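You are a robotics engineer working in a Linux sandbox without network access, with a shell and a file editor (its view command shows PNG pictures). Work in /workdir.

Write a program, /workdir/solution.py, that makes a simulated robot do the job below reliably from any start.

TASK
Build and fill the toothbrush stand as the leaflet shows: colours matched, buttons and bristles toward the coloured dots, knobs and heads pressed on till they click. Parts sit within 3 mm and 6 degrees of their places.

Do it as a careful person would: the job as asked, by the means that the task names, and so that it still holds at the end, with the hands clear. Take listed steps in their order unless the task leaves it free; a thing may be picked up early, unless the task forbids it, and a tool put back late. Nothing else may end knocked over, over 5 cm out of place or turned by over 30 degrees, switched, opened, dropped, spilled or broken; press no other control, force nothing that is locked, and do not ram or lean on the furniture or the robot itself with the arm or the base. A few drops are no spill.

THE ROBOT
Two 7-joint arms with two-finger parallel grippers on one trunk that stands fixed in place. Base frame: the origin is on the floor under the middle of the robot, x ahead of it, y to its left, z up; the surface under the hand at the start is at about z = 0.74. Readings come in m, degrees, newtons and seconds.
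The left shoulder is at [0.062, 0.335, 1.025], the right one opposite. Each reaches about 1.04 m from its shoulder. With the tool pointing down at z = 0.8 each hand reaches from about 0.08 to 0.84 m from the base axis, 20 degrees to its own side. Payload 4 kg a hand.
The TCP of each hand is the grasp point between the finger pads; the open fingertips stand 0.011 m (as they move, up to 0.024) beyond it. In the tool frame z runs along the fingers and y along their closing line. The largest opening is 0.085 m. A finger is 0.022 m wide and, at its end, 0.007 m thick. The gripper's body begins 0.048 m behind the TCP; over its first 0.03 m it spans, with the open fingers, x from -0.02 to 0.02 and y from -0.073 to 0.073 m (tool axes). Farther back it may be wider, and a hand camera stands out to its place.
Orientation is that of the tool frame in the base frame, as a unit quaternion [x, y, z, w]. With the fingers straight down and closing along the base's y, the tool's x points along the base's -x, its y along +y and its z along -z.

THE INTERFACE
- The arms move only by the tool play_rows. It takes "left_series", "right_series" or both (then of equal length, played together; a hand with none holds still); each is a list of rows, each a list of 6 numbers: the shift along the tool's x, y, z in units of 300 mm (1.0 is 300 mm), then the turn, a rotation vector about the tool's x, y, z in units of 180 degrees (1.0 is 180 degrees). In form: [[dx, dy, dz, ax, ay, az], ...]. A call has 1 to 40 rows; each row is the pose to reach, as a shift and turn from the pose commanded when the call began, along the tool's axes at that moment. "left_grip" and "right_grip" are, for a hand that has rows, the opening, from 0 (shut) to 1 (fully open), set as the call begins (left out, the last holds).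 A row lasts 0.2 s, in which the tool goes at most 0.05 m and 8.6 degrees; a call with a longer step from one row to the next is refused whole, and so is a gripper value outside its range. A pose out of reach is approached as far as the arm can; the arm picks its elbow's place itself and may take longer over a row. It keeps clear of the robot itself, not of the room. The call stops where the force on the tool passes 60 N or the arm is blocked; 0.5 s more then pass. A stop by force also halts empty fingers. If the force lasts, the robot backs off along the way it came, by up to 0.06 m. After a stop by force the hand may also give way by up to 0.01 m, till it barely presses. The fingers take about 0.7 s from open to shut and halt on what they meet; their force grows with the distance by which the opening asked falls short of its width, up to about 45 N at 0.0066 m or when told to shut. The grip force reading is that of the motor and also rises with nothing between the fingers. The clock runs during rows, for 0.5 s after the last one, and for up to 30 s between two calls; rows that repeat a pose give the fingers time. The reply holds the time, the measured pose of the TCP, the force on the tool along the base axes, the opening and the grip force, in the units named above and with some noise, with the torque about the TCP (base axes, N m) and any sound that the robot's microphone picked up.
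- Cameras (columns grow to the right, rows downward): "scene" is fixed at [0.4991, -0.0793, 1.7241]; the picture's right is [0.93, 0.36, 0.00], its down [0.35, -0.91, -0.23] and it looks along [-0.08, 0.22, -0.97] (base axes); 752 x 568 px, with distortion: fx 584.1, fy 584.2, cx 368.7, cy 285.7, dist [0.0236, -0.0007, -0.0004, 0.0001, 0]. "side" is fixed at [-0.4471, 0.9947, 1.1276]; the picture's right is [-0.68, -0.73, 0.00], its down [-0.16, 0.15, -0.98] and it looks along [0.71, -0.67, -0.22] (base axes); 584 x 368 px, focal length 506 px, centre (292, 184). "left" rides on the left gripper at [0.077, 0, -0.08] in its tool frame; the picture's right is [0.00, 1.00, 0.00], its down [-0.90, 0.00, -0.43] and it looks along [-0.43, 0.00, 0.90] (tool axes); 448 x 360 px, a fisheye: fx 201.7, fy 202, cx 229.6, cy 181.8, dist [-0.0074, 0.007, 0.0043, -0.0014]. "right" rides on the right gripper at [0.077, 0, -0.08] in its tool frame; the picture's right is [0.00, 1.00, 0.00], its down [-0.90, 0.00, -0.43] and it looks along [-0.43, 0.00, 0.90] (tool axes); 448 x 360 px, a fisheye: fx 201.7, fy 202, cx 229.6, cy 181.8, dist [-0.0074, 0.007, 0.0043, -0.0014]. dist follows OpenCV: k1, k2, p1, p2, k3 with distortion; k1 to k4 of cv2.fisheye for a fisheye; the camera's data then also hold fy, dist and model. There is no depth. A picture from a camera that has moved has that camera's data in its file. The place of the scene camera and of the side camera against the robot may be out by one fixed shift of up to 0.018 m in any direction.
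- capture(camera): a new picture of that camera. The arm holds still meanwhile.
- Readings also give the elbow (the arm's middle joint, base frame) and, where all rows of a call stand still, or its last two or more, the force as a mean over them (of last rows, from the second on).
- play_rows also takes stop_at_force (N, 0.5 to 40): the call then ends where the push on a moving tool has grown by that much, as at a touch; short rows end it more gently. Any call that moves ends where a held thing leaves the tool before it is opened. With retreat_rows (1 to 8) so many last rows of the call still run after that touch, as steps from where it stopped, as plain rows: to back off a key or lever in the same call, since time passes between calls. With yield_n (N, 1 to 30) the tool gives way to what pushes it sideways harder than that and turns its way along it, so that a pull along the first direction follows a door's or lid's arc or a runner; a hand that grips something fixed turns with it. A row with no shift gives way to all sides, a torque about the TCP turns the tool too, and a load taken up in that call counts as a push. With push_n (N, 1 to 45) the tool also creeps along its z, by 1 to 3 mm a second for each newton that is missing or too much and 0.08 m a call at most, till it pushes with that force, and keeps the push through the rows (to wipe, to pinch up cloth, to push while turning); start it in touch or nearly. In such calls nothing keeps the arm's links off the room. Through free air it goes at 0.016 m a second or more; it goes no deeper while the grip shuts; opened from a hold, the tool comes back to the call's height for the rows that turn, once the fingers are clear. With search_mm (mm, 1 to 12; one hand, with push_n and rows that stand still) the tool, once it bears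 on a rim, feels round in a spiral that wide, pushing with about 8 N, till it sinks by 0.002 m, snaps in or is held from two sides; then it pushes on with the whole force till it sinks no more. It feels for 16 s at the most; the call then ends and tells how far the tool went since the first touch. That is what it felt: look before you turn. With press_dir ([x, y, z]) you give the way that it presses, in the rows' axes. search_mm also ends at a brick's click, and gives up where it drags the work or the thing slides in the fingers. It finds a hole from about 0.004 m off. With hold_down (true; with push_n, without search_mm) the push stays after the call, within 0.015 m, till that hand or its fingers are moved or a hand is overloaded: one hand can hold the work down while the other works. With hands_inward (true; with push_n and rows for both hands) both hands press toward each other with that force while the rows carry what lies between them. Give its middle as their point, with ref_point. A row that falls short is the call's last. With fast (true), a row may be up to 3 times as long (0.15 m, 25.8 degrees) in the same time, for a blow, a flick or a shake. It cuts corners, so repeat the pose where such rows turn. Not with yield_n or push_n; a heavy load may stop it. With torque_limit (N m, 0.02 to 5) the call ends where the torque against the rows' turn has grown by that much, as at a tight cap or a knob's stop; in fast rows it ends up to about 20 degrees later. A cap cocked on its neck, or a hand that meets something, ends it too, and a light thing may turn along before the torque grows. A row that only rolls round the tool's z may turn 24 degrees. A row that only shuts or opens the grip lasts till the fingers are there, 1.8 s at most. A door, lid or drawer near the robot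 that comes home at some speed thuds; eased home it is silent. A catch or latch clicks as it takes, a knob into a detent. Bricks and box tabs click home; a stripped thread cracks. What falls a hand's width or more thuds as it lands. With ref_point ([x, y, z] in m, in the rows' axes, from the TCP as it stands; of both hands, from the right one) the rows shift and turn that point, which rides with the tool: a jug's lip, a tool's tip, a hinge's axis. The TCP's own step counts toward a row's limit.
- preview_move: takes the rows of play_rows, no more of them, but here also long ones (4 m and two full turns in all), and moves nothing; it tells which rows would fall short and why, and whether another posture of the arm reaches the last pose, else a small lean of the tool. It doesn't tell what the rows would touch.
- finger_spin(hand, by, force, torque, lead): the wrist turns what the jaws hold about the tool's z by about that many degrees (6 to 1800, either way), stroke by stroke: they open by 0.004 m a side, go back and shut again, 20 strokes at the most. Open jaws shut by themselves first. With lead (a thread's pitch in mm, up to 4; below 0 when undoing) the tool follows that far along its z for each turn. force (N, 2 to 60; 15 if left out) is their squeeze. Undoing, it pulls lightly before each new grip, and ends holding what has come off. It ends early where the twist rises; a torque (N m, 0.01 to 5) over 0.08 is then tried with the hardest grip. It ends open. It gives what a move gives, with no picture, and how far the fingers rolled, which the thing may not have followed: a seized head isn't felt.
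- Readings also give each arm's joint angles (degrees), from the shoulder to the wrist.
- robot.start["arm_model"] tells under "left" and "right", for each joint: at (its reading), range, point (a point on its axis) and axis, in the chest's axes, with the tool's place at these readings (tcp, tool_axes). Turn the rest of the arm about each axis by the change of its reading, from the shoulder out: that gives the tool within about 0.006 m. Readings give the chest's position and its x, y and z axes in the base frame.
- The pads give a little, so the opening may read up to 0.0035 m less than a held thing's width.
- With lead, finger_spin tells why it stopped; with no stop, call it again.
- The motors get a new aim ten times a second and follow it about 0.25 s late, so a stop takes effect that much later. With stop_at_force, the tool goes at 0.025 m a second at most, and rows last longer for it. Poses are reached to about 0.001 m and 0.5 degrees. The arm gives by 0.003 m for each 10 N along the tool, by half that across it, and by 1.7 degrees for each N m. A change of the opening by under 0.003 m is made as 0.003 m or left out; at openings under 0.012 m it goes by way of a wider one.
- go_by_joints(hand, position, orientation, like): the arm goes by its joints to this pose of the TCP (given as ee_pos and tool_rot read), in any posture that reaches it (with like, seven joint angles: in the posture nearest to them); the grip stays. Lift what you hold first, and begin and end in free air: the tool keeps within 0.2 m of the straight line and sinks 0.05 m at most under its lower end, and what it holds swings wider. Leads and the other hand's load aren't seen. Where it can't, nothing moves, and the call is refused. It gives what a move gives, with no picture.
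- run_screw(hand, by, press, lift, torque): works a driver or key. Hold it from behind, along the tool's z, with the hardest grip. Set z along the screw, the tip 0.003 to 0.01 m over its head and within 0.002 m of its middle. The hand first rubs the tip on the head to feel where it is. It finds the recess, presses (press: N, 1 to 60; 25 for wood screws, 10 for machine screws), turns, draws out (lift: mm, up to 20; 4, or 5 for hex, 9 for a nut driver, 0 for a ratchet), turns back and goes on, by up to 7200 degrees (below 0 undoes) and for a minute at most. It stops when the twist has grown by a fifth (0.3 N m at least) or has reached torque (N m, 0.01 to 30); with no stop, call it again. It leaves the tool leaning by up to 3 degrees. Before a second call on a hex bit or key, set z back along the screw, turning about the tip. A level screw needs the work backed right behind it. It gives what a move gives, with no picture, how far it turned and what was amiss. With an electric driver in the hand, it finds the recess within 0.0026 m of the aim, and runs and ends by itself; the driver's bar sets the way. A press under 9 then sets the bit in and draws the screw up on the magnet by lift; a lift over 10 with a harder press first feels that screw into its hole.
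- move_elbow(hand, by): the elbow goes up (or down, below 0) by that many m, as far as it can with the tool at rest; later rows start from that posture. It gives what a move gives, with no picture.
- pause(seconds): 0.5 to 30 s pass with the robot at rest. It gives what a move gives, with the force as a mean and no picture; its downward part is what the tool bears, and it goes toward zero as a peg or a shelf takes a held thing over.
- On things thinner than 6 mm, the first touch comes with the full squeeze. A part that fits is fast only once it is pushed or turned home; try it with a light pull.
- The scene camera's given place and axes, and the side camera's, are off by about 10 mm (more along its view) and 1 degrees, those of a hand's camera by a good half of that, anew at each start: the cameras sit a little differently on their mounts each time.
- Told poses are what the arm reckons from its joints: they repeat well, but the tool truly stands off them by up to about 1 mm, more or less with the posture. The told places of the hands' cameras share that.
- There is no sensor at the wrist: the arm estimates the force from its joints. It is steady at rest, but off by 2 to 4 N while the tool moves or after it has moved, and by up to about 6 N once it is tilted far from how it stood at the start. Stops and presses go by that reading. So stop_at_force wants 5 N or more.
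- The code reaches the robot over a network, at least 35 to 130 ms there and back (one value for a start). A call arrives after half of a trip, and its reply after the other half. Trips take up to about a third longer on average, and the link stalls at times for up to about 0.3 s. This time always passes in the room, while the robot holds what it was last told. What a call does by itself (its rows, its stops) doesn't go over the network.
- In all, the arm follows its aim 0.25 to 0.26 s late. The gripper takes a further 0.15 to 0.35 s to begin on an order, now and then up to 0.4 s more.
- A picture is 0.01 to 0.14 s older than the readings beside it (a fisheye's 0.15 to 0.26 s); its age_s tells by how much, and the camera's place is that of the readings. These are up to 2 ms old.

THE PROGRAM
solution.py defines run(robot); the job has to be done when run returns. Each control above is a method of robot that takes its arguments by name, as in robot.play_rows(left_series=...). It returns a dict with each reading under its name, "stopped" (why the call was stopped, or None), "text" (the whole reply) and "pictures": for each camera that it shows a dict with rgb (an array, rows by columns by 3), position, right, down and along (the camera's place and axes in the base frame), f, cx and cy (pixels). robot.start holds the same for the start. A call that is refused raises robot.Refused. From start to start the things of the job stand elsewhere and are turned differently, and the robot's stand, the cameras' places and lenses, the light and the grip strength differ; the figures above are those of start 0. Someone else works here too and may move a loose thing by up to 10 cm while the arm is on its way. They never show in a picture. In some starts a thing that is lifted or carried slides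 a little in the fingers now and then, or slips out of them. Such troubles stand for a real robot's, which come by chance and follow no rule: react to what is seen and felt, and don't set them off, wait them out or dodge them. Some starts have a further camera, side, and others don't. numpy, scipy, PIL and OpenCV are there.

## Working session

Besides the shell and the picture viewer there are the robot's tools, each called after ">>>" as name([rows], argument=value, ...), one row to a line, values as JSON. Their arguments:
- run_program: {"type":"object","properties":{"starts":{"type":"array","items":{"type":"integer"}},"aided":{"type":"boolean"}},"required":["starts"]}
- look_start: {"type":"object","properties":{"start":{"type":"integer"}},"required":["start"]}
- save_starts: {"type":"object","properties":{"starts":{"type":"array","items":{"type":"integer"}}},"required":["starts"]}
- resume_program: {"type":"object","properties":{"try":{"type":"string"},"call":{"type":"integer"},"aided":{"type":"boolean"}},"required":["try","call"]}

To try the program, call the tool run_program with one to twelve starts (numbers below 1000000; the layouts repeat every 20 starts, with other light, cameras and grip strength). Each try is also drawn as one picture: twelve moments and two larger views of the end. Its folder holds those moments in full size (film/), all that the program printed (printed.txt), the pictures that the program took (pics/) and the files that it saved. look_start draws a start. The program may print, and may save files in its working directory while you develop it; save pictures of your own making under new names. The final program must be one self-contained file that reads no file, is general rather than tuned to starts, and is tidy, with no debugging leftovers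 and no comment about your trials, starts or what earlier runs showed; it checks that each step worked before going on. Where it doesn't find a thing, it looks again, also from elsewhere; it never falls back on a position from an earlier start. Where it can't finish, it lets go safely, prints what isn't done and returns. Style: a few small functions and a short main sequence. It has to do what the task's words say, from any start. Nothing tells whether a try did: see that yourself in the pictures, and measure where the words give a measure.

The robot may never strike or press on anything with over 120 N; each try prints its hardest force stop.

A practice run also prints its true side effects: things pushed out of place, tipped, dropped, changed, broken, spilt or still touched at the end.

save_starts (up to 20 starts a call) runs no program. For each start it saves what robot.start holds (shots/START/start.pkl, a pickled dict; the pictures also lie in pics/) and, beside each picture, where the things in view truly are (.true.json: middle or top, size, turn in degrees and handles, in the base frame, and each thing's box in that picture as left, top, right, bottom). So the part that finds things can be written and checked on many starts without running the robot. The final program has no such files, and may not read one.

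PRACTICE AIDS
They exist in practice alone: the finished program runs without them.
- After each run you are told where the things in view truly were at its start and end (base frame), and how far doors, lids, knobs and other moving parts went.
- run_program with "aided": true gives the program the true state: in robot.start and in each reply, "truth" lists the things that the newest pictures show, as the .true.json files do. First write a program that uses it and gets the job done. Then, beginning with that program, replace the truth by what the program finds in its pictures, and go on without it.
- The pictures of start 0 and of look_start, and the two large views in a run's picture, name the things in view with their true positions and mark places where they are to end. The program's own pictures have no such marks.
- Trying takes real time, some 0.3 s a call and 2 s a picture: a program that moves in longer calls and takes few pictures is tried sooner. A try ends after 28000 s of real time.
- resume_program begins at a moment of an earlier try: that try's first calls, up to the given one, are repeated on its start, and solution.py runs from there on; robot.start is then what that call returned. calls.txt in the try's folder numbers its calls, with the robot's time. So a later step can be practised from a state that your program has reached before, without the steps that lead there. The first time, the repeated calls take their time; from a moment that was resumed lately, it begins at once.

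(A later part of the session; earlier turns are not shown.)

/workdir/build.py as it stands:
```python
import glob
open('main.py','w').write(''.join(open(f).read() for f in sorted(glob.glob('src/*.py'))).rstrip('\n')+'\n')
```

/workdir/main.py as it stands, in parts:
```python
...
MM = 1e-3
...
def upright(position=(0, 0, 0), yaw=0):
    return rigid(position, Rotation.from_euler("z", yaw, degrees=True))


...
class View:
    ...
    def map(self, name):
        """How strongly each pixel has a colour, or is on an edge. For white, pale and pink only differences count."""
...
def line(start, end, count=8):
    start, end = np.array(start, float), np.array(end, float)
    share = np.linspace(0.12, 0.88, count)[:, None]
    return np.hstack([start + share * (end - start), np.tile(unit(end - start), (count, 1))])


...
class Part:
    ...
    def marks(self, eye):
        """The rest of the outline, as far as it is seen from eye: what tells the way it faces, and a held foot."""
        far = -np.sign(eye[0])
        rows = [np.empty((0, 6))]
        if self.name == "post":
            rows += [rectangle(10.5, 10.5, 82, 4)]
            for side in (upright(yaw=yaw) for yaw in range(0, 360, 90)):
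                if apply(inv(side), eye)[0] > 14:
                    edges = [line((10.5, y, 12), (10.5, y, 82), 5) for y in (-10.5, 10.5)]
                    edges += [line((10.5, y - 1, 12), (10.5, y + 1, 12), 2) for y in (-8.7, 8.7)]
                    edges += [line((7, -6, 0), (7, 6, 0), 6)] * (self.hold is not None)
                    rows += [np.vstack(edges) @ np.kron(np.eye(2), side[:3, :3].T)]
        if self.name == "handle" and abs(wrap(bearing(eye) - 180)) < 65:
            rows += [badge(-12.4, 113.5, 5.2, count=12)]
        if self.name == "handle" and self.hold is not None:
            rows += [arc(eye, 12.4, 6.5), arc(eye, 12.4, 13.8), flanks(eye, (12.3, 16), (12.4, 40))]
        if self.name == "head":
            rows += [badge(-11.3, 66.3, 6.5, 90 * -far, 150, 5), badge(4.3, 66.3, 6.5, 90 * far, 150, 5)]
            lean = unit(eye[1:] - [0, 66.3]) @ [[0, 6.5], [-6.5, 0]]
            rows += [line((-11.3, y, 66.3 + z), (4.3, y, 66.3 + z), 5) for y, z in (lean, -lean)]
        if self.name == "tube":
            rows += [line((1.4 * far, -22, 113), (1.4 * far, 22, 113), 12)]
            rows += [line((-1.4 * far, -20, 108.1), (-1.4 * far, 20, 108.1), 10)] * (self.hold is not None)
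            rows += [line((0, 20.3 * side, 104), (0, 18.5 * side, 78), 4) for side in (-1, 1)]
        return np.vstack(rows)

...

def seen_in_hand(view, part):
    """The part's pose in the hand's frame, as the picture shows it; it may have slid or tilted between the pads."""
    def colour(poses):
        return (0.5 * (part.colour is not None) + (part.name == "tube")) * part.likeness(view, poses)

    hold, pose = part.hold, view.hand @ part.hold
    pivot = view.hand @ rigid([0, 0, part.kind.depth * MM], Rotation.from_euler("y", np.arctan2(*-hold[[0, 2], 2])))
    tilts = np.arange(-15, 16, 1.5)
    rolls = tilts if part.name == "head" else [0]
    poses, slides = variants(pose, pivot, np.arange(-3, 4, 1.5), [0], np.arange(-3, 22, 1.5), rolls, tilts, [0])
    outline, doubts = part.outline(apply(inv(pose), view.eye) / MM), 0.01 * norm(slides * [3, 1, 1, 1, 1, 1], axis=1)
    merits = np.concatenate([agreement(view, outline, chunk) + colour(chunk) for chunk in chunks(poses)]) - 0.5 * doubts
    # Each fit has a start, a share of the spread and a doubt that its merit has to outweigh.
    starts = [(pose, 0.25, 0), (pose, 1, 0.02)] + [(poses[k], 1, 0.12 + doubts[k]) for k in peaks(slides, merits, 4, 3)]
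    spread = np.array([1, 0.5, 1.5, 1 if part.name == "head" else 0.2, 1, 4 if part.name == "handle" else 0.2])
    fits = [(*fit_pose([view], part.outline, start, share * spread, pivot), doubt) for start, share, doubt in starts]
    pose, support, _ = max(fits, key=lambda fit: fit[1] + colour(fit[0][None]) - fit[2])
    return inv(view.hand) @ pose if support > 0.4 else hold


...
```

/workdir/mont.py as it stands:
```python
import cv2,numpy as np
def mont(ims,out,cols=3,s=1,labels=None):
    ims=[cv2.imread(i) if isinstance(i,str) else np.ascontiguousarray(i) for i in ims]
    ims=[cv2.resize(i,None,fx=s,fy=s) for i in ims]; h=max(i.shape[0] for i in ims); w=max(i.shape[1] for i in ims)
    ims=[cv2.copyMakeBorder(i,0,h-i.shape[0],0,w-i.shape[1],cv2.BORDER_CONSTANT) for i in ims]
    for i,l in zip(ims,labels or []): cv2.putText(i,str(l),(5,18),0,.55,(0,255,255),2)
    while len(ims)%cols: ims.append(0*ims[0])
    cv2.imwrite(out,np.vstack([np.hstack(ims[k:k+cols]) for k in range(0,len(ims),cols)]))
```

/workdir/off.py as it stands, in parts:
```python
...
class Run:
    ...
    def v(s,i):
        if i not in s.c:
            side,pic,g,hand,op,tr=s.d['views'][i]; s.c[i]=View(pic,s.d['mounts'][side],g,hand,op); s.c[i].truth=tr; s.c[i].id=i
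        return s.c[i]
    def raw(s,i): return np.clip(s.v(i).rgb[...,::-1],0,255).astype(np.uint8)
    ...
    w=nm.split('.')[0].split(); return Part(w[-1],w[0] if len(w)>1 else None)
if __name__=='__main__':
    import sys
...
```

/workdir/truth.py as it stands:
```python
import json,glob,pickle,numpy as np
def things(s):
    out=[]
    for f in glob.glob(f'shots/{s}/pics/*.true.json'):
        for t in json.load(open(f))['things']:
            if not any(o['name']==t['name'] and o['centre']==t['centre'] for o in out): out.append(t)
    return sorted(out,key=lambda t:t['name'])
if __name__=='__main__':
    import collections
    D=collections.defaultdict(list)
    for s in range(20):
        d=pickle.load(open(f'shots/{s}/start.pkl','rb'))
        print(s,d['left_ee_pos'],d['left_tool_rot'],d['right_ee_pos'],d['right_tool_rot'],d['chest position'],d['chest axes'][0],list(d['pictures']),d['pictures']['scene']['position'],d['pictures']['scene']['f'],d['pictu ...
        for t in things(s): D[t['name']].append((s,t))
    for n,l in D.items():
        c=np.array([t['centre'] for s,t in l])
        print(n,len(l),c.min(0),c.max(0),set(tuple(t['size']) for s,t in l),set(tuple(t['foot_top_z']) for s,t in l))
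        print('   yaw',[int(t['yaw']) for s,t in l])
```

View /workdir/v/a.png

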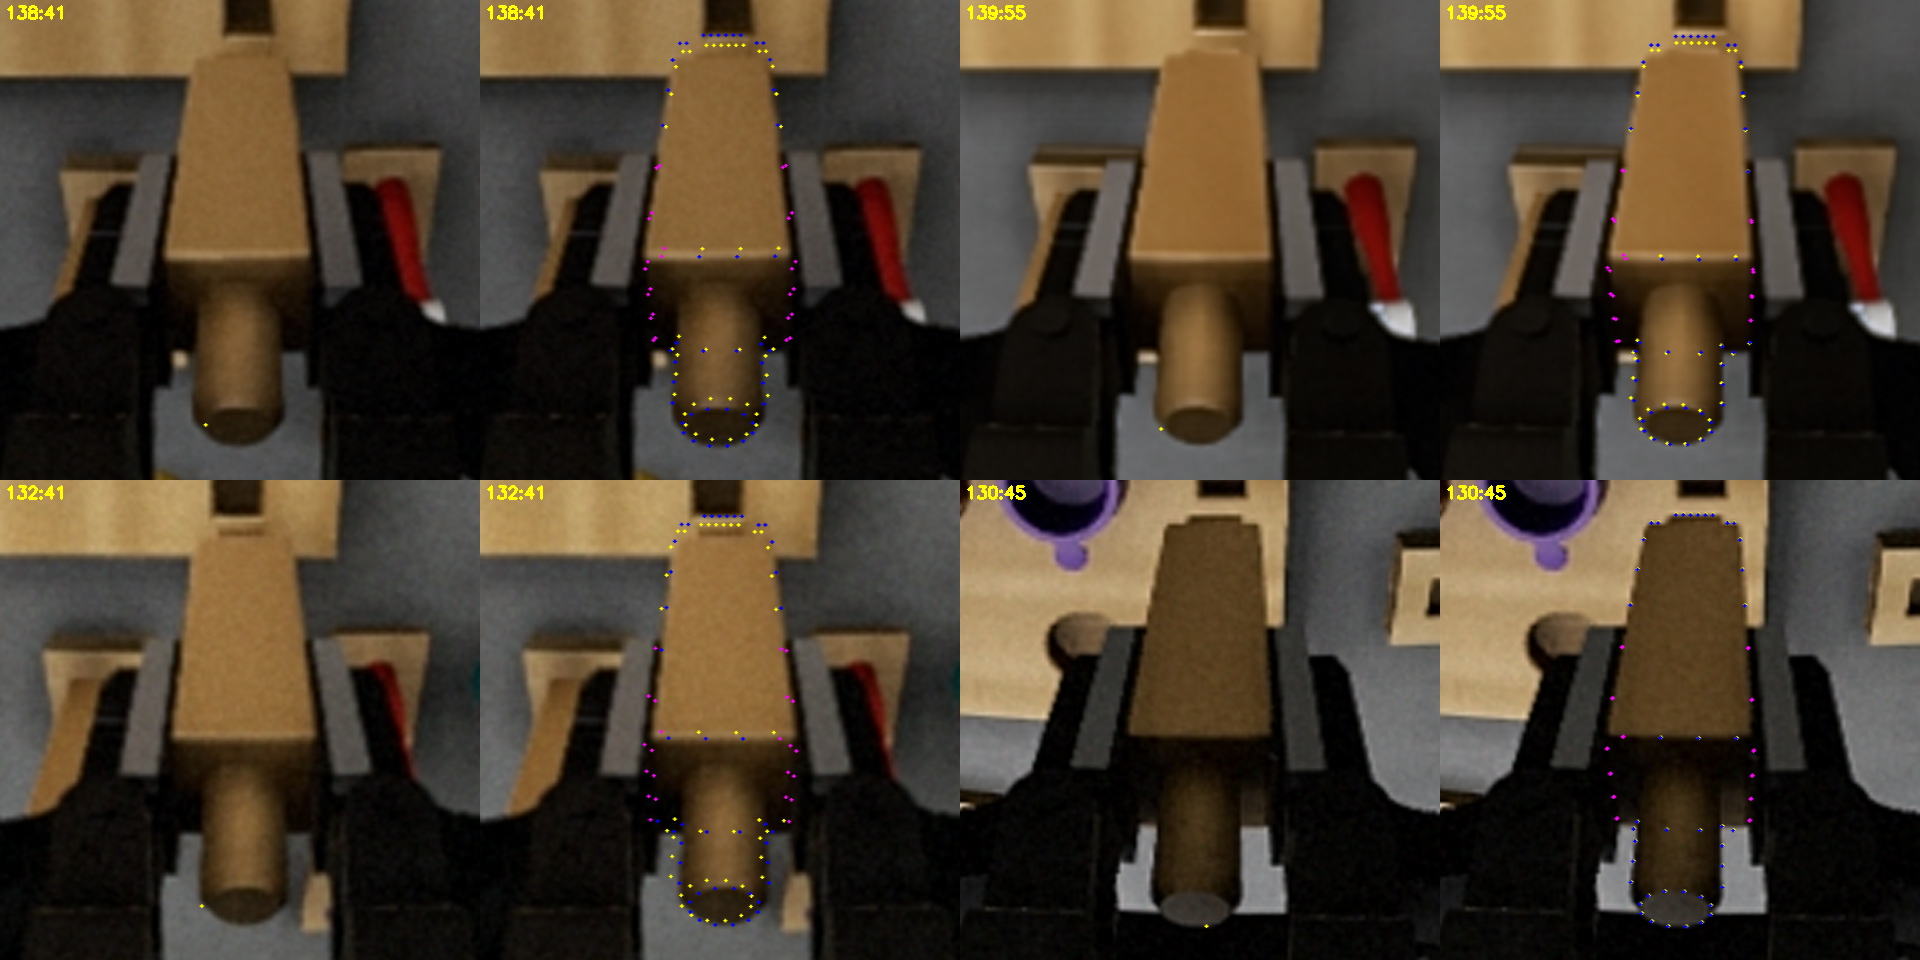

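```bash
cd /workdir && cat > t91.py <<'EOF'
"""post in-hand variants"""
from off import *
import sys,glob,copy
from multiprocessing import Pool
src=open('main.py').read()
def variant(*subs):
    s=src
    for a,b in subs:
        assert a in s,a
        s=s.replace(a,b)
    ns={}; exec(s,ns); return ns
V={'A':variant(),
 'nofoot':variant(("edges += [line((7, -6, 0), (7, 6, 0), 6)] * (self.hold is not None)","pass")),
 'stiff':variant(("0.2, 1, 4 if part.name","0.2, 0.2 if part.name=='post' else 1, 4 if part.name")),
 'both':variant(("0.2, 1, 4 if part.name","0.2, 0.3 if part.name=='post' else 1, 4 if part.name"),("edges += [line((7, -6, 0), (7, 6, 0), 6)] * (self.hold is not None)","pass")),
}
def job(d):
    out=[]
    try: r=Run(d[5:])
    except Exception: return out
    last=-9
    for nm,ids,g,p,s,who in r.d['ev']:
        if who=='inhand' and 'post' in nm:
            first=ids[0]!=last+1; last=ids[0]
            if not first: continue
            try: v=r.v(ids[0])
            except Exception: continue
            res=[]
            for k,ns in V.items():
                part=ns['Part']('post'); part.hold=inv(v.hand)@g
                h=ns['seen_in_hand'](v,part); piv=upright([0,0,part.kind.depth*MM])
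                e=inv(piv)@h@inv(part.hold)@piv
                res.append((e[0,3]*1e3,e[2,3]*1e3,Rotation.from_matrix(e[:3,:3]).as_rotvec(degrees=True)[1],h[0,3]*1e3-part.hold[0,3]*1e3))
            out.append((d[5:8]+d[-4:],ids[0],res))
    return out
if __name__=='__main__':
    R=sum(Pool(4).map(job,sorted(sum((glob.glob('runs/'+a) for a in sys.argv[1:]),[]))),[])
    for d,i,res in R:
        if max(abs(x[2]) for x in res)>.9 or max(abs(x[1]) for x in res)>2: print(d,i,' | '.join('%5.1f,%5.1f/%5.1f f%5.1f'%x for x in res))
    A=np.array([x[2] for x in R]); print(list(V),len(A)); ok=abs(A[:,:,1]).max(1)<2.5
    print('tilt rms',np.sqrt((A[ok,:,2]**2).mean(0)),'foot rms',np.sqrt((A[ok,:,3]**2).mean(0)),'>1deg',(abs(A[ok,:,2])>1).sum(0))
EOF
nproc; ls runs | cut -c1-3 | uniq -c | tail -15; time python t91.py '046*' '040*' '03[6-9]*'
```

```text
2
      2 028
      4 029
     10 030
      6 031
     10 032
      1 033
      8 034
      4 035
      4 037
      4 038
      3 039
     10 040
     10 041
      2 045
     12 046
038rt91 42   0.0,  0.2/ -0.2 f -0.2 |   0.7,  0.1/  0.9 f  1.8 |   0.1,  0.3/ -0.0 f  0.0 |   0.3,  0.1/  0.1 f  0.5
038rt91 54   1.3, -0.9/  0.9 f  2.4 |   1.3, -1.0/  0.7 f  2.2 |   1.5, -1.2/  0.2 f  1.7 |   1.5, -1.2/  0.4 f  2.0
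040t101 42   0.1,  1.1/  1.9 f  2.3 |  -0.4,  1.0/  0.6 f  0.3 |  -0.1,  0.4/  0.1 f -0.0 |  -0.0,  0.4/  0.1 f  0.1
040t109 42  -1.0,  0.7/  2.2 f  1.5 |  -1.5,  0.6/  0.9 f -0.4 |   1.1, -1.4/  0.3 f  1.5 |  -1.9,  0.4/ -0.0 f -1.9
046t123 41  -0.6,  4.5/ -0.7 f -1.5 |  -0.4,  4.5/ -0.2 f -0.7 |  -0.2,  3.9/ -1.1 f -1.5 |  -0.5,  4.6/ -0.2 f -0.7
046t123 45  -0.5,  1.1/  2.3 f  2.2 |  -0.2,  0.2/ -0.0 f -0.2 |  -0.4,  0.2/ -0.0 f -0.4 |  -0.2,  0.1/ -0.0 f -0.2
046t131 41  -0.3,  1.0/  1.2 f  1.1 |  -0.2,  0.1/  0.0 f -0.2 |  -0.2,  0.2/ -0.0 f -0.2 |  -0.2,  0.1/  0.0 f -0.2
046t131 45   0.0,  3.5/  1.3 f  1.6 |  -0.2,  3.1/  0.0 f -0.2 |  -0.3,  3.2/  0.1 f -0.2 |  -0.4,  3.3/  0.2 f -0.2
046t132 41  -0.7,  0.6/  2.4 f  2.2 |  -1.2,  0.3/  0.9 f -0.2 |  -1.2,  0.1/  0.1 f -1.1 |  -1.3,  0.2/  0.2 f -1.0
046t134 48  -1.7,  4.5/  0.1 f -1.5 |  -1.5,  4.5/  0.7 f -0.7 |  -1.6,  4.4/  0.0 f -1.6 |  -0.5,  3.7/  0.0 f -0.5
046t135 44   0.1,  0.6/  1.6 f  1.9 |  -0.4,  0.5/  0.2 f -0.1 |   0.0,  0.3/  0.2 f  0.3 |  -0.4,  0.5/  0.1 f -0.2
046t138 41  -0.6,  0.4/  2.8 f  2.7 |  -1.7,  0.2/  0.7 f -0.9 |  -0.8,  0.7/  3.0 f  2.7 |  -1.7,  0.0/  0.2 f -1.5
046t138 46  -1.0, 12.1/  1.0 f  0.3 |   0.2, 10.4/  0.5 f  0.8 |   0.5,  9.9/  0.2 f  0.7 |   0.4, 10.1/  0.3 f  0.7
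046t139 55  -0.8,  1.1/  1.8 f  1.4 |  -1.6,  1.0/  0.3 f -1.2 |  -1.7,  0.9/ -0.0 f -1.7 |  -1.5,  0.9/  0.1 f -1.4
['A', 'nofoot', 'stiff', 'both'] 53
tilt rms [0.93 0.38 0.45 0.14] foot rms [1.25 0.87 1.1  0.89] >1deg [8 0 1 0]
real	0m17.001s
user	0m28.520s
sys	0m3.312s
```

```bash
cd /workdir && grep -n "===== tube" runs/046_start136/log.txt; n=$(grep "===== tube" runs/046_start136/log.txt | head -1 | awk '{print $1}'); ./lg 046_start136 $n 2000 | grep -v "fit standing\|fit fallen" | tail -70; cat runs/046_start136/printed.txt
```

```text
1154: 717 1176 ===== tube [ 346.4 -436.6  740.6][65.2 -0.  -0. ]
 717 1176 view 125 right
 717 1176 fit follow_base marks.<lambda> [125] sup 0.79 d [-0.6 -0.4 -0. ] [ 0. -0. -0.3] -> [417.1 -1.2 757.9] -0.5
 717 1176 fit inspect timer.outline [125] sup 0.89 d [-0.3 1. 0. ] [0. 0. 0.] -> [386.3 -79.8 747.7] 14.8
 717 1176 ===== tube [ 346.4 -436.6 740.6][65.2 -0. -0. ]
 717 1176 plan tube right grip [-295. -16.] key 0 -16 turn 0 tilt 0 > False
 721 1188 r play {'right_grip': 0.624} [ 347.1 -434.7 899.9] F [1. 1.8 0.4] w53.6 g0 q3467 [ 33. 125. 51. -52.] 
 723 1190 view 126 right
 723 1190 plan tube right grip [-290. -16.] key 0 -16 turn 0 tilt 0 > False
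 725 1192 r play {'right_grip': 0.624} [ 348.6 -435.5 899.9] F [-0.7 1.5 0.6] w53.6 g0 q3467 [ 32. 124. 52. -48.] 
 727 1196 r play {'stop_at_force': 7} [ 348.9 -435.8 839.1] F [-0.5 1.8 1.2] w53.6 g0 q3467 [ 28. 128. 43. -36.] 
 727 1196 gap 0.2
 729 1198 view 127 right
 729 1198 fit take tube.outline [127] sup 0.74 d [ 0.1 0.2 -0. ] [-0. 0. 0.2] -> [ 347.8 -437.1 740.6] 70.2
 730 1200 r play {'right_grip': np.float64(0.353)} [ 349. -435.8 839.6] F [-0.7 2. 1. ] w34.8 g16 q3467 [ 28. 128. 43. -36.] 
 732 1205 TROUBLE in put it slipped out of the fingers
 734 1208 r play {'right_grip': 1.0} [ 363.8 -259.2 1060. ] F [ 1. 1.9 -1.4] w84.7 g0 q3467 [ 4. 92. 92. -3.] 
 737 1213 view 128 right
 740 1219 view 129 right
 743 1224 view 130 right
 743 1224 search tube [ 305. -271.4 753.1][-31.9 87.6 179. ]
 745 1228 r play {'right_grip': 1.0} [ 351.1 -368.7 1060. ] F [ 1.7 1.2 -1.5] w84.7 g0 q3467 [ 19. 106. 76. -90.] 
 748 1232 view 131 right
 751 1237 view 132 right
 754 1242 view 133 right
 754 1242 search tube [ 306. -271.7 755.1][-30.9 87.2 179.6]
 754 1242 PRINT tube: it slipped out of the fingers
 755 1246 r play {'right_grip': 1.0} [ 213.1 -221.1 940.3] F [ 0. 0.5 -0.8] w84.7 g0 q3467 [ 5. 136. 52. 117.] 
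 757 1250 r go_b [ 380.4 -399.9 1100.5] F [-1.5 1.6 -0.9] w84.7 g0 q3467 [ 9. 94. 84. 123.] 
 757 1250 TROUBLE in approach no hand can take it to its place
 757 1250 plan tube left grip [360. -8.] key 0 -8 turn 0 tilt 0 > False
 757 1250 plan tube left grip [ 0. -8.] key 0 -8 turn 0 tilt 0 > False
 757 1250 plan tube right grip [-360. -8.] key 0 -8 turn 0 tilt 0 > False
 757 1250 plan tube right grip [-360. -8.] key 0 -8 turn 0 tilt 0 > False
 757 1250 plan tube left grip [ 0. -8.] key 0 -8 turn 0 tilt 0 > False
 757 1250 plan tube right grip [-360. -8.] key 0 -8 turn 0 tilt 0 > False
 757 1250 plan tube right grip [ 0. -8.] key 0 -8 turn 0 tilt 0 > False
 757 1250 plan tube left grip [230. -45.] key -180 45 turn 285 tilt 90 > (0, array([320., 320., 740.]))
 757 1250 plan tube left grip [150. 8.] key 0 -85 turn 0 tilt 90 > (90, array([314., 313., 753.]))
 757 1250 plan tube left grip [150. 8.] key 0 -85 turn 0 tilt 90 > (90, array([314., 313., 753.]))
 759 1258 r go_b [ 380.3 -399.5 1100.4] F [-1.5 1.7 -0.9] w84.7 g0 q3467 [ 9. 94. 84. 123.] 
 761 1264 l play {'left_grip': 0.624} [ 215.1 -218.7 898.9] F [1.5 0.5 1.3] w53.2 g0 q3467 [-12. 79. 58. -57.] 
 763 1266 view 134 left
 763 1266 plan tube left grip [150. 8.] key 0 -85 turn 0 tilt 90 > (90, array([314., 313., 753.]))
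 765 1268 l play {'left_grip': 0.624} [ 216.9 -217.4 900. ] F [-1.1 -1.7 2.3] w53.2 g0 q3467 [-12. 79. 58. -57.] 
 767 1273 l play {'stop_at_force': 7} [ 217.2 -217.3 830.5] F [ 0.5 -0.6 2.7] w53.2 g0 q3467 [-10. 84. 48. -59.] 
 768 1276 l play {'stop_at_force': 7} [ 216.3 -216.9 765.2] F [ 0. -0.5 2.1] w53.2 g0 q3467 [ -8. 86. 40. -61.] 
 768 1276 gap -0.9
 769 1277 l play {'left_grip': np.float64(0.353)} [ 217.1 -217.8 767.9] F [ 0.5 -1. 4.1] w30.0 g1 q3467 [ -9. 86. 41. -61.] 
 770 1278 l play {'left_grip': np.float64(0.312)} [ 217.2 -218.6 768.8] F [0.4 0. 4.6] w26.8 g2 q3467 [ -8. 86. 40. -61.] 
 771 1279 l play {'left_grip': np.float64(0.271)} [ 217.4 -218.7 769.7] F [-0.5 0.2 7.1] w23.6 g5 q3467 [ -8. 86. 40. -61.] 
 772 1281 l play {'left_grip': np.float64(0.229)} [ 218.5 -218.8 771. ] F [1.4 0.7 8.8] w20.7 g4 q3467 [ -8. 86. 40. -61.] 
 773 1282 l play {'left_grip': np.float64(0.188)} [ 218.2 -219. 771.8] F [0.6 0.7 9.7] w19.2 g12 q3467 [ -9. 86. 40. -61.] 
 773 1282 TROUBLE in take the fingers missed it
 773 1282 PRINT tube: the fingers missed it
 774 1283 l play {'stop_at_force': 7} [ 216.7 -217.3 779.3] F [-0.5 -1.2 0.2] w15.6 g0 q3467 [ -9. 85. 42. -60.] ['stopped in row 3 (left hand): the held thing left the tool']
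 774 1283 TROUBLE in feel it slipped out of the fingers
 774 1283 PRINT Stopped: it slipped out of the fingers. Not done: beaker, timer, tube
cpu 90 clock 1285 placed 17 | purple cup@163:it is not between the | red handle@342:it slipped out of the [542 161 752]/90 [542 161 753]/90 setdown [406 337 752]/90 [405 337 753]/90 slid setdown [400 442 740]/0 | tube@732:it slipped out of the [305 -271 753]/90 [306 -272 755]/90 the fingers missed it it slipped out of the
```

```bash
cd /workdir && ./lg 046_start137 250 520 | grep -v "fit standing\|fit fallen\|view " | grep -n "=====\|plan\|wayout\|TROUBLE\|search\|follow_base\|TOUCH" | cut -c1-190 | head -90; cat runs/046_start137/printed.txt
```

```text
6: 257 423 r play {'stop_at_force': 7} [ 366.3 -359.8 839.4] F [0.8 3.4 1.5] w34.3 g16 q3467 [ 20. 129. 32. -160.] ['stopped in row 9 (right hand): TOUCH']
9: 258 425 TROUBLE in approach no hand can take it to its place
10: 258 425 plan rail left grip [270. -8.] key -90 -8 turn 0 tilt 0 > False
11: 258 425 plan rail left grip [270. 0.] key -90 0 turn 0 tilt 0 > False
12: 258 425 plan rail right grip [-270. 0.] key 90 0 turn 0 tilt 0 > False
13: 258 425 plan rail left grip [270. 0.] key -90 0 turn 0 tilt 0 > False
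14: 258 425 plan rail left grip [270. 0.] key -90 0 turn 0 tilt 0 > False
15: 258 425 wayout None
17: 271 452 search rail [412.6 -66.6 739.3][ 3.4 0. -0. ]
19: 282 473 search rail [412.6 -66.7 739.4][ 3.4 -0. 0. ]
20: 282 473 TROUBLE in approach no hand can take it to its place
21: 282 473 plan rail left grip [270. -8.] key -90 -8 turn 0 tilt 0 > False
22: 282 473 plan rail left grip [270. 0.] key -90 0 turn 0 tilt 0 > False
23: 282 473 plan rail right grip [-270. 0.] key 90 0 turn 0 tilt 0 > False
24: 282 473 plan rail left grip [270. 0.] key -90 0 turn 0 tilt 0 > False
25: 282 473 plan rail left grip [270. 0.] key -90 0 turn 0 tilt 0 > False
26: 282 473 wayout ('left', array([ 477., -211., 767., 0., 0., 0.]), array([-44.5, 89.6, 0. ]))
32: 290 499 l play {'stop_at_force': 7} [ 470.2 -203.1 768.3] F [ 0.7 1.2 -0.7] w0.0 g35 q3467 [-23. 48. 68. 118.] ['stopped in row 5 (left hand): TOUCH']
35: 301 518 search rail [411.7 -67.4 737.3][ 3.3 -0. -0. ]
37: 312 539 search rail [411.6 -67. 737.5][ 3.4 -0. 0. ]
38: 312 539 TROUBLE in approach no hand can take it to its place
39: 312 539 plan rail left grip [270. -8.] key -90 -8 turn 0 tilt 0 > False
40: 312 539 plan rail left grip [270. 0.] key -90 0 turn 0 tilt 0 > False
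41: 312 539 plan rail left grip [270. 0.] key -90 0 turn 0 tilt 0 > False
42: 312 539 plan rail left grip [270. 0.] key -90 0 turn 0 tilt 0 > False
43: 312 539 plan rail left grip [270. 0.] key -90 0 turn 0 tilt 0 > False
44: 312 539 wayout None
46: 323 559 search rail [411.8 -67.3 737.2][ 3.3 0. -0. ]
48: 334 579 search rail [411.5 -66.9 737.6][ 3.4 -0. 0. ]
50: 336 589 ===== rail [411.5 -66.9 737.6][ 3.4 -0. 0. ]
51: 336 589 TROUBLE in approach no hand can take it to its place
52: 336 589 plan rail left grip [270. -8.] key -90 -8 turn 0 tilt 0 > False
53: 336 589 plan rail left grip [270. 0.] key -90 0 turn 0 tilt 0 > False
54: 336 589 plan rail left grip [270. 0.] key -90 0 turn 0 tilt 0 > False
55: 336 589 plan rail left grip [270. 0.] key -90 0 turn 0 tilt 0 > False
56: 336 589 plan rail left grip [270. 0.] key -90 0 turn 0 tilt 0 > False
57: 336 589 wayout None
59: 347 607 search rail [411.8 -67.2 737.7][3.4 0. 0. ]
61: 358 627 search rail [411.5 -66.9 737.8][ 3.3 -0. 0. ]
63: 360 636 TROUBLE in approach no hand can take it to its place
64: 360 636 plan rail left grip [270. -8.] key -90 -8 turn 0 tilt 0 > False
65: 360 636 plan rail left grip [270. 0.] key -90 0 turn 0 tilt 0 > False
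66: 360 636 plan rail left grip [270. 0.] key -90 0 turn 0 tilt 0 > False
67: 360 636 plan rail left grip [270. 0.] key -90 0 turn 0 tilt 0 > False
68: 360 636 plan rail left grip [270. 0.] key -90 0 turn 0 tilt 0 > False
69: 360 636 wayout None
71: 371 654 search rail [411.8 -67.3 736.9][ 3.4 0. -0. ]
73: 382 674 search rail [411.4 -66.8 737.4][ 3.4 -0. 0. ]
75: 384 683 TROUBLE in approach no hand can take it to its place
76: 384 683 plan rail left grip [270. -8.] key -90 -8 turn 0 tilt 0 > False
77: 384 683 plan rail left grip [270. 0.] key -90 0 turn 0 tilt 0 > False
78: 384 683 plan rail left grip [270. 0.] key -90 0 turn 0 tilt 0 > False
79: 384 683 plan rail left grip [270. 0.] key -90 0 turn 0 tilt 0 > False
80: 384 683 plan rail left grip [270. 0.] key -90 0 turn 0 tilt 0 > False
81: 384 683 wayout None
83: 395 700 search rail [411.7 -67.1 737.5][ 3.3 0. -0. ]
85: 406 721 search rail [411.4 -66.7 737.7][ 3.4 -0. 0. ]
87: 408 730 TROUBLE in approach no hand can take it to its place
88: 408 730 plan rail left grip [270. -8.] key -90 -8 turn 0 tilt 0 > False
89: 408 730 plan rail left grip [270. 0.] key -90 0 turn 0 tilt 0 > False
90: 408 730 plan rail left grip [270. 0.] key -90 0 turn 0 tilt 0 > False
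91: 408 730 plan rail left grip [270. 0.] key -90 0 turn 0 tilt 0 > False
92: 408 730 plan rail left grip [270. 0.] key -90 0 turn 0 tilt 0 > False
93: 408 730 wayout ('right', array([ 412., 95., 767., -180., 0., 0.]), array([ -0.3, -100. , -0. ]))
102: 428 776 search rail [ 411.5 -158.2 739.6][ 2.5 0. -0. ]
104: 439 795 search rail [ 411.4 -158.3 739.5][ 2.5 0. -0. ]
105: 439 795 TROUBLE in approach no hand can take it to its place
106: 439 795 plan rail left grip [270. -8.] key -90 -8 turn 0 tilt 0 > False
107: 439 795 plan rail left grip [270. 0.] key -90 0 turn 0 tilt 0 > False
108: 439 795 plan rail right grip [-270. 0.] key 90 0 turn 0 tilt 0 > False
109: 439 795 plan rail left grip [270. 0.] key -90 0 turn 0 tilt 0 > False
110: 439 795 plan rail left grip [270. 0.] key -90 0 turn 0 tilt 0 > False
111: 439 795 plan tube left grip [180. 0.] key 180 0 turn 0 tilt 0 > False
112: 439 795 plan tube left grip [180. 0.] key 180 0 turn 0 tilt 0 > False
113: 439 795 plan tube left grip [0. 0.] key 0 0 turn 0 tilt 0 > False
114: 439 795 plan tube right grip [-180. 0.] key 180 0 turn 0 tilt 0 > (0, array([367., 200., 740.]))
115: 439 795 plan tube right grip [-180. 0.] key 180 0 turn 0 tilt 0 > (0, array([367., 200., 740.]))
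117: 444 809 plan tube right grip [-185. -0.] key 180 0 turn 0 tilt 0 > (0, array([367., 200., 740.]))
126: 457 830 r play {'stop_at_force': 7} [368.1 199.9 839. ] F [0. 2.2 1.5] w34.3 g16 q3467 [ 3. 64. 65. -59.] ['stopped in row 9 (right hand): TOUCH']
129: 458 831 ===== rail [ 411.4 -158.3 739.5][ 2.5 0. -0. ]
130: 458 831 TROUBLE in approach no hand can take it to its place
131: 458 831 plan rail left grip [270. -8.] key -90 -8 turn 0 tilt 0 > False
132: 458 831 plan rail left grip [270. 0.] key -90 0 turn 0 tilt 0 > False
133: 458 831 plan rail right grip [-270. -8.] key 90 -8 turn 0 tilt 0 > False
134: 458 831 plan rail right grip [-270. 8.] key 90 8 turn 0 tilt 0 > False
135: 458 831 plan rail left grip [270. 0.] key -90 0 turn 0 tilt 0 > False
136: 458 831 wayout None
138: 470 855 search rail [ 411.5 -158.2 739.3][ 2.5 -0. -0. ]
140: 481 875 search rail [ 411.4 -158.4 739.6][ 2.4 0. -0. ]
141: 481 875 TROUBLE in approach no hand can take it to its place
cpu 153 clock 1582 placed 20 | rail@228:it is not between the | tube@258:setdown nopush [413 -67 739]/0 push [412 -67 737]/0 nopush [412 -67 738]/0 [412 -67 737]/0 [411 -67 737]/0 nopush [412 -67 737]/0 [411 -67 738]/0 push [412 -158 740]/0 [411 -158 740]/0 setdown nopush [412 -158 739]/0 [411 -158 740]/0 push [389 -225 739]/0 [389 -225 740]/0
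```

```bash
cd /workdir && ./lg 046_start137 205 258 | grep -v "fit standing\|fit fallen" | cut -c1-170 | tail -50; ls runs/046_start137/film runs/046_start137 | head -40; cat mo.py
```

```text
 225 354 r play {'stop_at_force': 7} [330.5 -61.5 830.3] F [0.6 3. 0.8] w62.9 g0 q3467 [ -7. 110. 45. 33.] 
 226 357 r play {'stop_at_force': 7} [330.3 -61.8 766.2] F [2.1 1.6 0.8] w62.9 g0 q3467 [ -5. 113. 35. 30.] 
 226 357 gap -0.4
 228 358 view 48 right
 228 358 fit take rail.outline [48] sup 0.00 d [-0. -0. 0.] [-0. 0. -0.] -> [330.9 -63.9 740.8] 2.4
 228 358 TROUBLE in take it is not between the fingers
 228 358 PRINT rail: it is not between the fingers
 229 360 r play {'right_grip': 0.881} [330.5 -61.6 766.6] F [2.2 1.7 0.8] w75.7 g0 q3467 [ -5. 113. 35. 30.] 
 231 366 r go_b [ 379.8 -399.7 1099.5] F [1. 2.6 0.2] w75.7 g0 q3467 [ 9. 95. 84. 123.] 
 231 366 plan rail left grip [272. -0.] key -90 0 turn 0 tilt 0 > False
 233 368 r go_b [ 379.9 -399.4 1099.5] F [0.9 2.5 0.1] w75.7 g0 q3467 [ 9. 95. 84. 123.] 
 236 377 l play {'left_grip': 0.729} [330.8 -63.8 899.5] F [-0.1 1.2 -1.5] w62.4 g0 q3467 [ -1. 93. 56. -148.] 
 238 378 view 49 left
 238 378 TROUBLE in approach no hand can take it to its place
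 238 378 plan rail left grip [270. -8.] key -90 -8 turn 0 tilt 0 > False
 238 378 plan rail left grip [270. 0.] key -90 0 turn 0 tilt 0 > False
 238 378 plan rail left grip [270. 0.] key -90 0 turn 0 tilt 0 > False
 238 378 plan rail left grip [270. 0.] key -90 0 turn 0 tilt 0 > False
 238 378 plan rail left grip [270. 0.] key -90 0 turn 0 tilt 0 > False
 238 378 plan tube left grip [180. 0.] key 180 0 turn 0 tilt 0 > False
 238 378 plan tube left grip [180. 0.] key 180 0 turn 0 tilt 0 > False
 238 378 plan tube left grip [180. 0.] key 180 0 turn 0 tilt 0 > False
 238 378 plan tube left grip [180. 0.] key 180 0 turn 0 tilt 0 > False
 238 378 plan tube right grip [-180. 0.] key 180 0 turn 0 tilt 0 > False
 238 378 plan tube right grip [-164. 0.] key 0 0 turn 0 tilt 0 > (0, array([ 367., -360., 740.]))
 238 378 plan tube right grip [-164. 0.] key 0 0 turn 0 tilt 0 > (0, array([ 367., -360., 740.]))
 240 395 l go_b [ 380.2 400.5 1099.8] F [ 0.6 -1. -1.1] w62.4 g0 q3467 [ 1. 94. 83. 123.] 
 242 400 r play {'right_grip': 0.624} [ 361.6 -251.5 899.8] F [ 1.5 2.9 -1.6] w53.6 g0 q3467 [ 2. 123. 44. 2.] 
 244 401 view 50 right
 244 401 plan tube right grip [-165. 0.] key 0 0 turn 0 tilt 0 > (0, array([ 367., -360., 740.]))
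 246 404 r play {'right_grip': 0.624} [ 361.7 -252.6 900. ] F [ 1.7 2.7 -1.8] w53.6 g0 q3467 [ 3. 123. 44. 2.] 
 248 408 r play {'stop_at_force': 7} [ 362.7 -252. 839.2] F [ 0.8 1.8 -0.1] w53.6 g0 q3467 [ 2. 128. 31. 2.] 
 248 408 gap 0.3
 250 409 view 51 right
 250 409 fit take tube.outline [51] sup 0.87 d [-0.1 -0.2 0. ] [-0. -0. 0.6] -> [ 362.1 -253. 741. ] -164.4
 251 411 r play {'right_grip': np.float64(0.353)} [ 362.6 -252.1 839.5] F [0.2 1.8 1.6] w34.3 g17 q3467 [ 2. 128. 31. 2.] 
 255 420 view 52 right
 255 420 fit seen_in_hand tube.outline [52] sup 0.77 d [0.1 0.1 0.5] [-0. -0.1 0. ] -> [ 367. -359.4 791.5] 0.1
 255 420 fit seen_in_hand tube.outline [52] sup 0.78 d [-0.3 0.2 0.9] [-0.1 0.1 0. ] -> [ 367.1 -359.2 791. ] 0.1
 255 420 inhand [0.1 0.1 0.5] [-0. -0.1 0. ]
 257 423 r play {'stop_at_force': 7} [ 366.3 -359.8 839.4] F [0.8 3.4 1.5] w34.3 g16 q3467 [ 20. 129. 32. -160.] ['stopped in row 9 (right hand): TOUCH']
 257 423 gap 4.0
 258 425 r play {'right_grip': 0.624} [ 366.3 -359.8 839.4] F [0.9 3.3 1.2] w53.6 g0 q3467 [ 20. 129. 32. -160.] 
 258 425 TROUBLE in approach no hand can take it to its place
 258 425 plan rail left grip [270. -8.] key -90 -8 turn 0 tilt 0 > False
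 258 425 plan rail left grip [270. 0.] key -90 0 turn 0 tilt 0 > False
 258 425 plan rail right grip [-270. 0.] key 90 0 turn 0 tilt 0 > False
 258 425 plan rail left grip [270. 0.] key -90 0 turn 0 tilt 0 > False
 258 425 plan rail left grip [270. 0.] key -90 0 turn 0 tilt 0 > False
 258 425 wayout None
runs/046_start137:
calls.txt
dev.pkl
film
film.png
log.txt
pics
printed.txt
solution.py

runs/046_start137/film:
00_0s.png
01_47s.png
02_81s.png
03_156s.png
04_250s.png
05_346s.png
06_553s.png
07_727s.png
08_900s.png
09_1110s.png
10_1299s.png
11_1582s.png
import sys,glob,os,cv2,numpy as np
run,out,cols=sys.argv[1],sys.argv[2],int(sys.argv[3]); ims=[]
fs=sorted(glob.glob(f'runs/{run}/pics/*_left.png')+glob.glob(f'runs/{run}/pics/*_right.png'),key=lambda f:int(os.path.basename(f).split('_')[0]))
lo,hi=map(int,sys.argv[4:6]); st=int(sys.argv[6]) if len(sys.argv)>6 else 1
for f in [f for f in fs if lo<=int(os.path.basename(f).split('_')[0])<=hi][::st]:
    im=cv2.imread(f); cv2.putText(im,os.path.basename(f)[:-4],(5,20),0,.7,(0,255,255),2); ims.append(im)
while len(ims)%cols: ims.append(0*ims[0])
cv2.imwrite(f'v/{out}.png',np.vstack([np.hstack(ims[k:k+cols]) for k in range(0,len(ims),cols)])); print(len(ims))
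```

```bash
cd /workdir && python - <<'EOF'
from off import *
r=Run('046_start137')
mont([r.raw(i) for i in (49,53,54,55,56,57)],'v/a.png',cols=3,s=1.4,labels=['49','53','54','55','56','57'])
s=[x for x in r.d['snap'] if x['kind']=='way']
print(s[0]['base'][:3,3],[x['n'] for x in s])
EOF
python - <<'EOF'
import cv2,numpy as np
a=[cv2.imread(f'/workdir/runs/046_start137/film/{n}') for n in ('06_553s.png','08_900s.png')]
cv2.imwrite('/workdir/v/b.png',np.hstack(a)); print(a[0].shape)
EOF
```

```text
[ 0.52 -0.05  0.76] [238, 258, 282, 312, 336, 360, 384, 408, 439, 458, 481]
(400, 640, 3)
```

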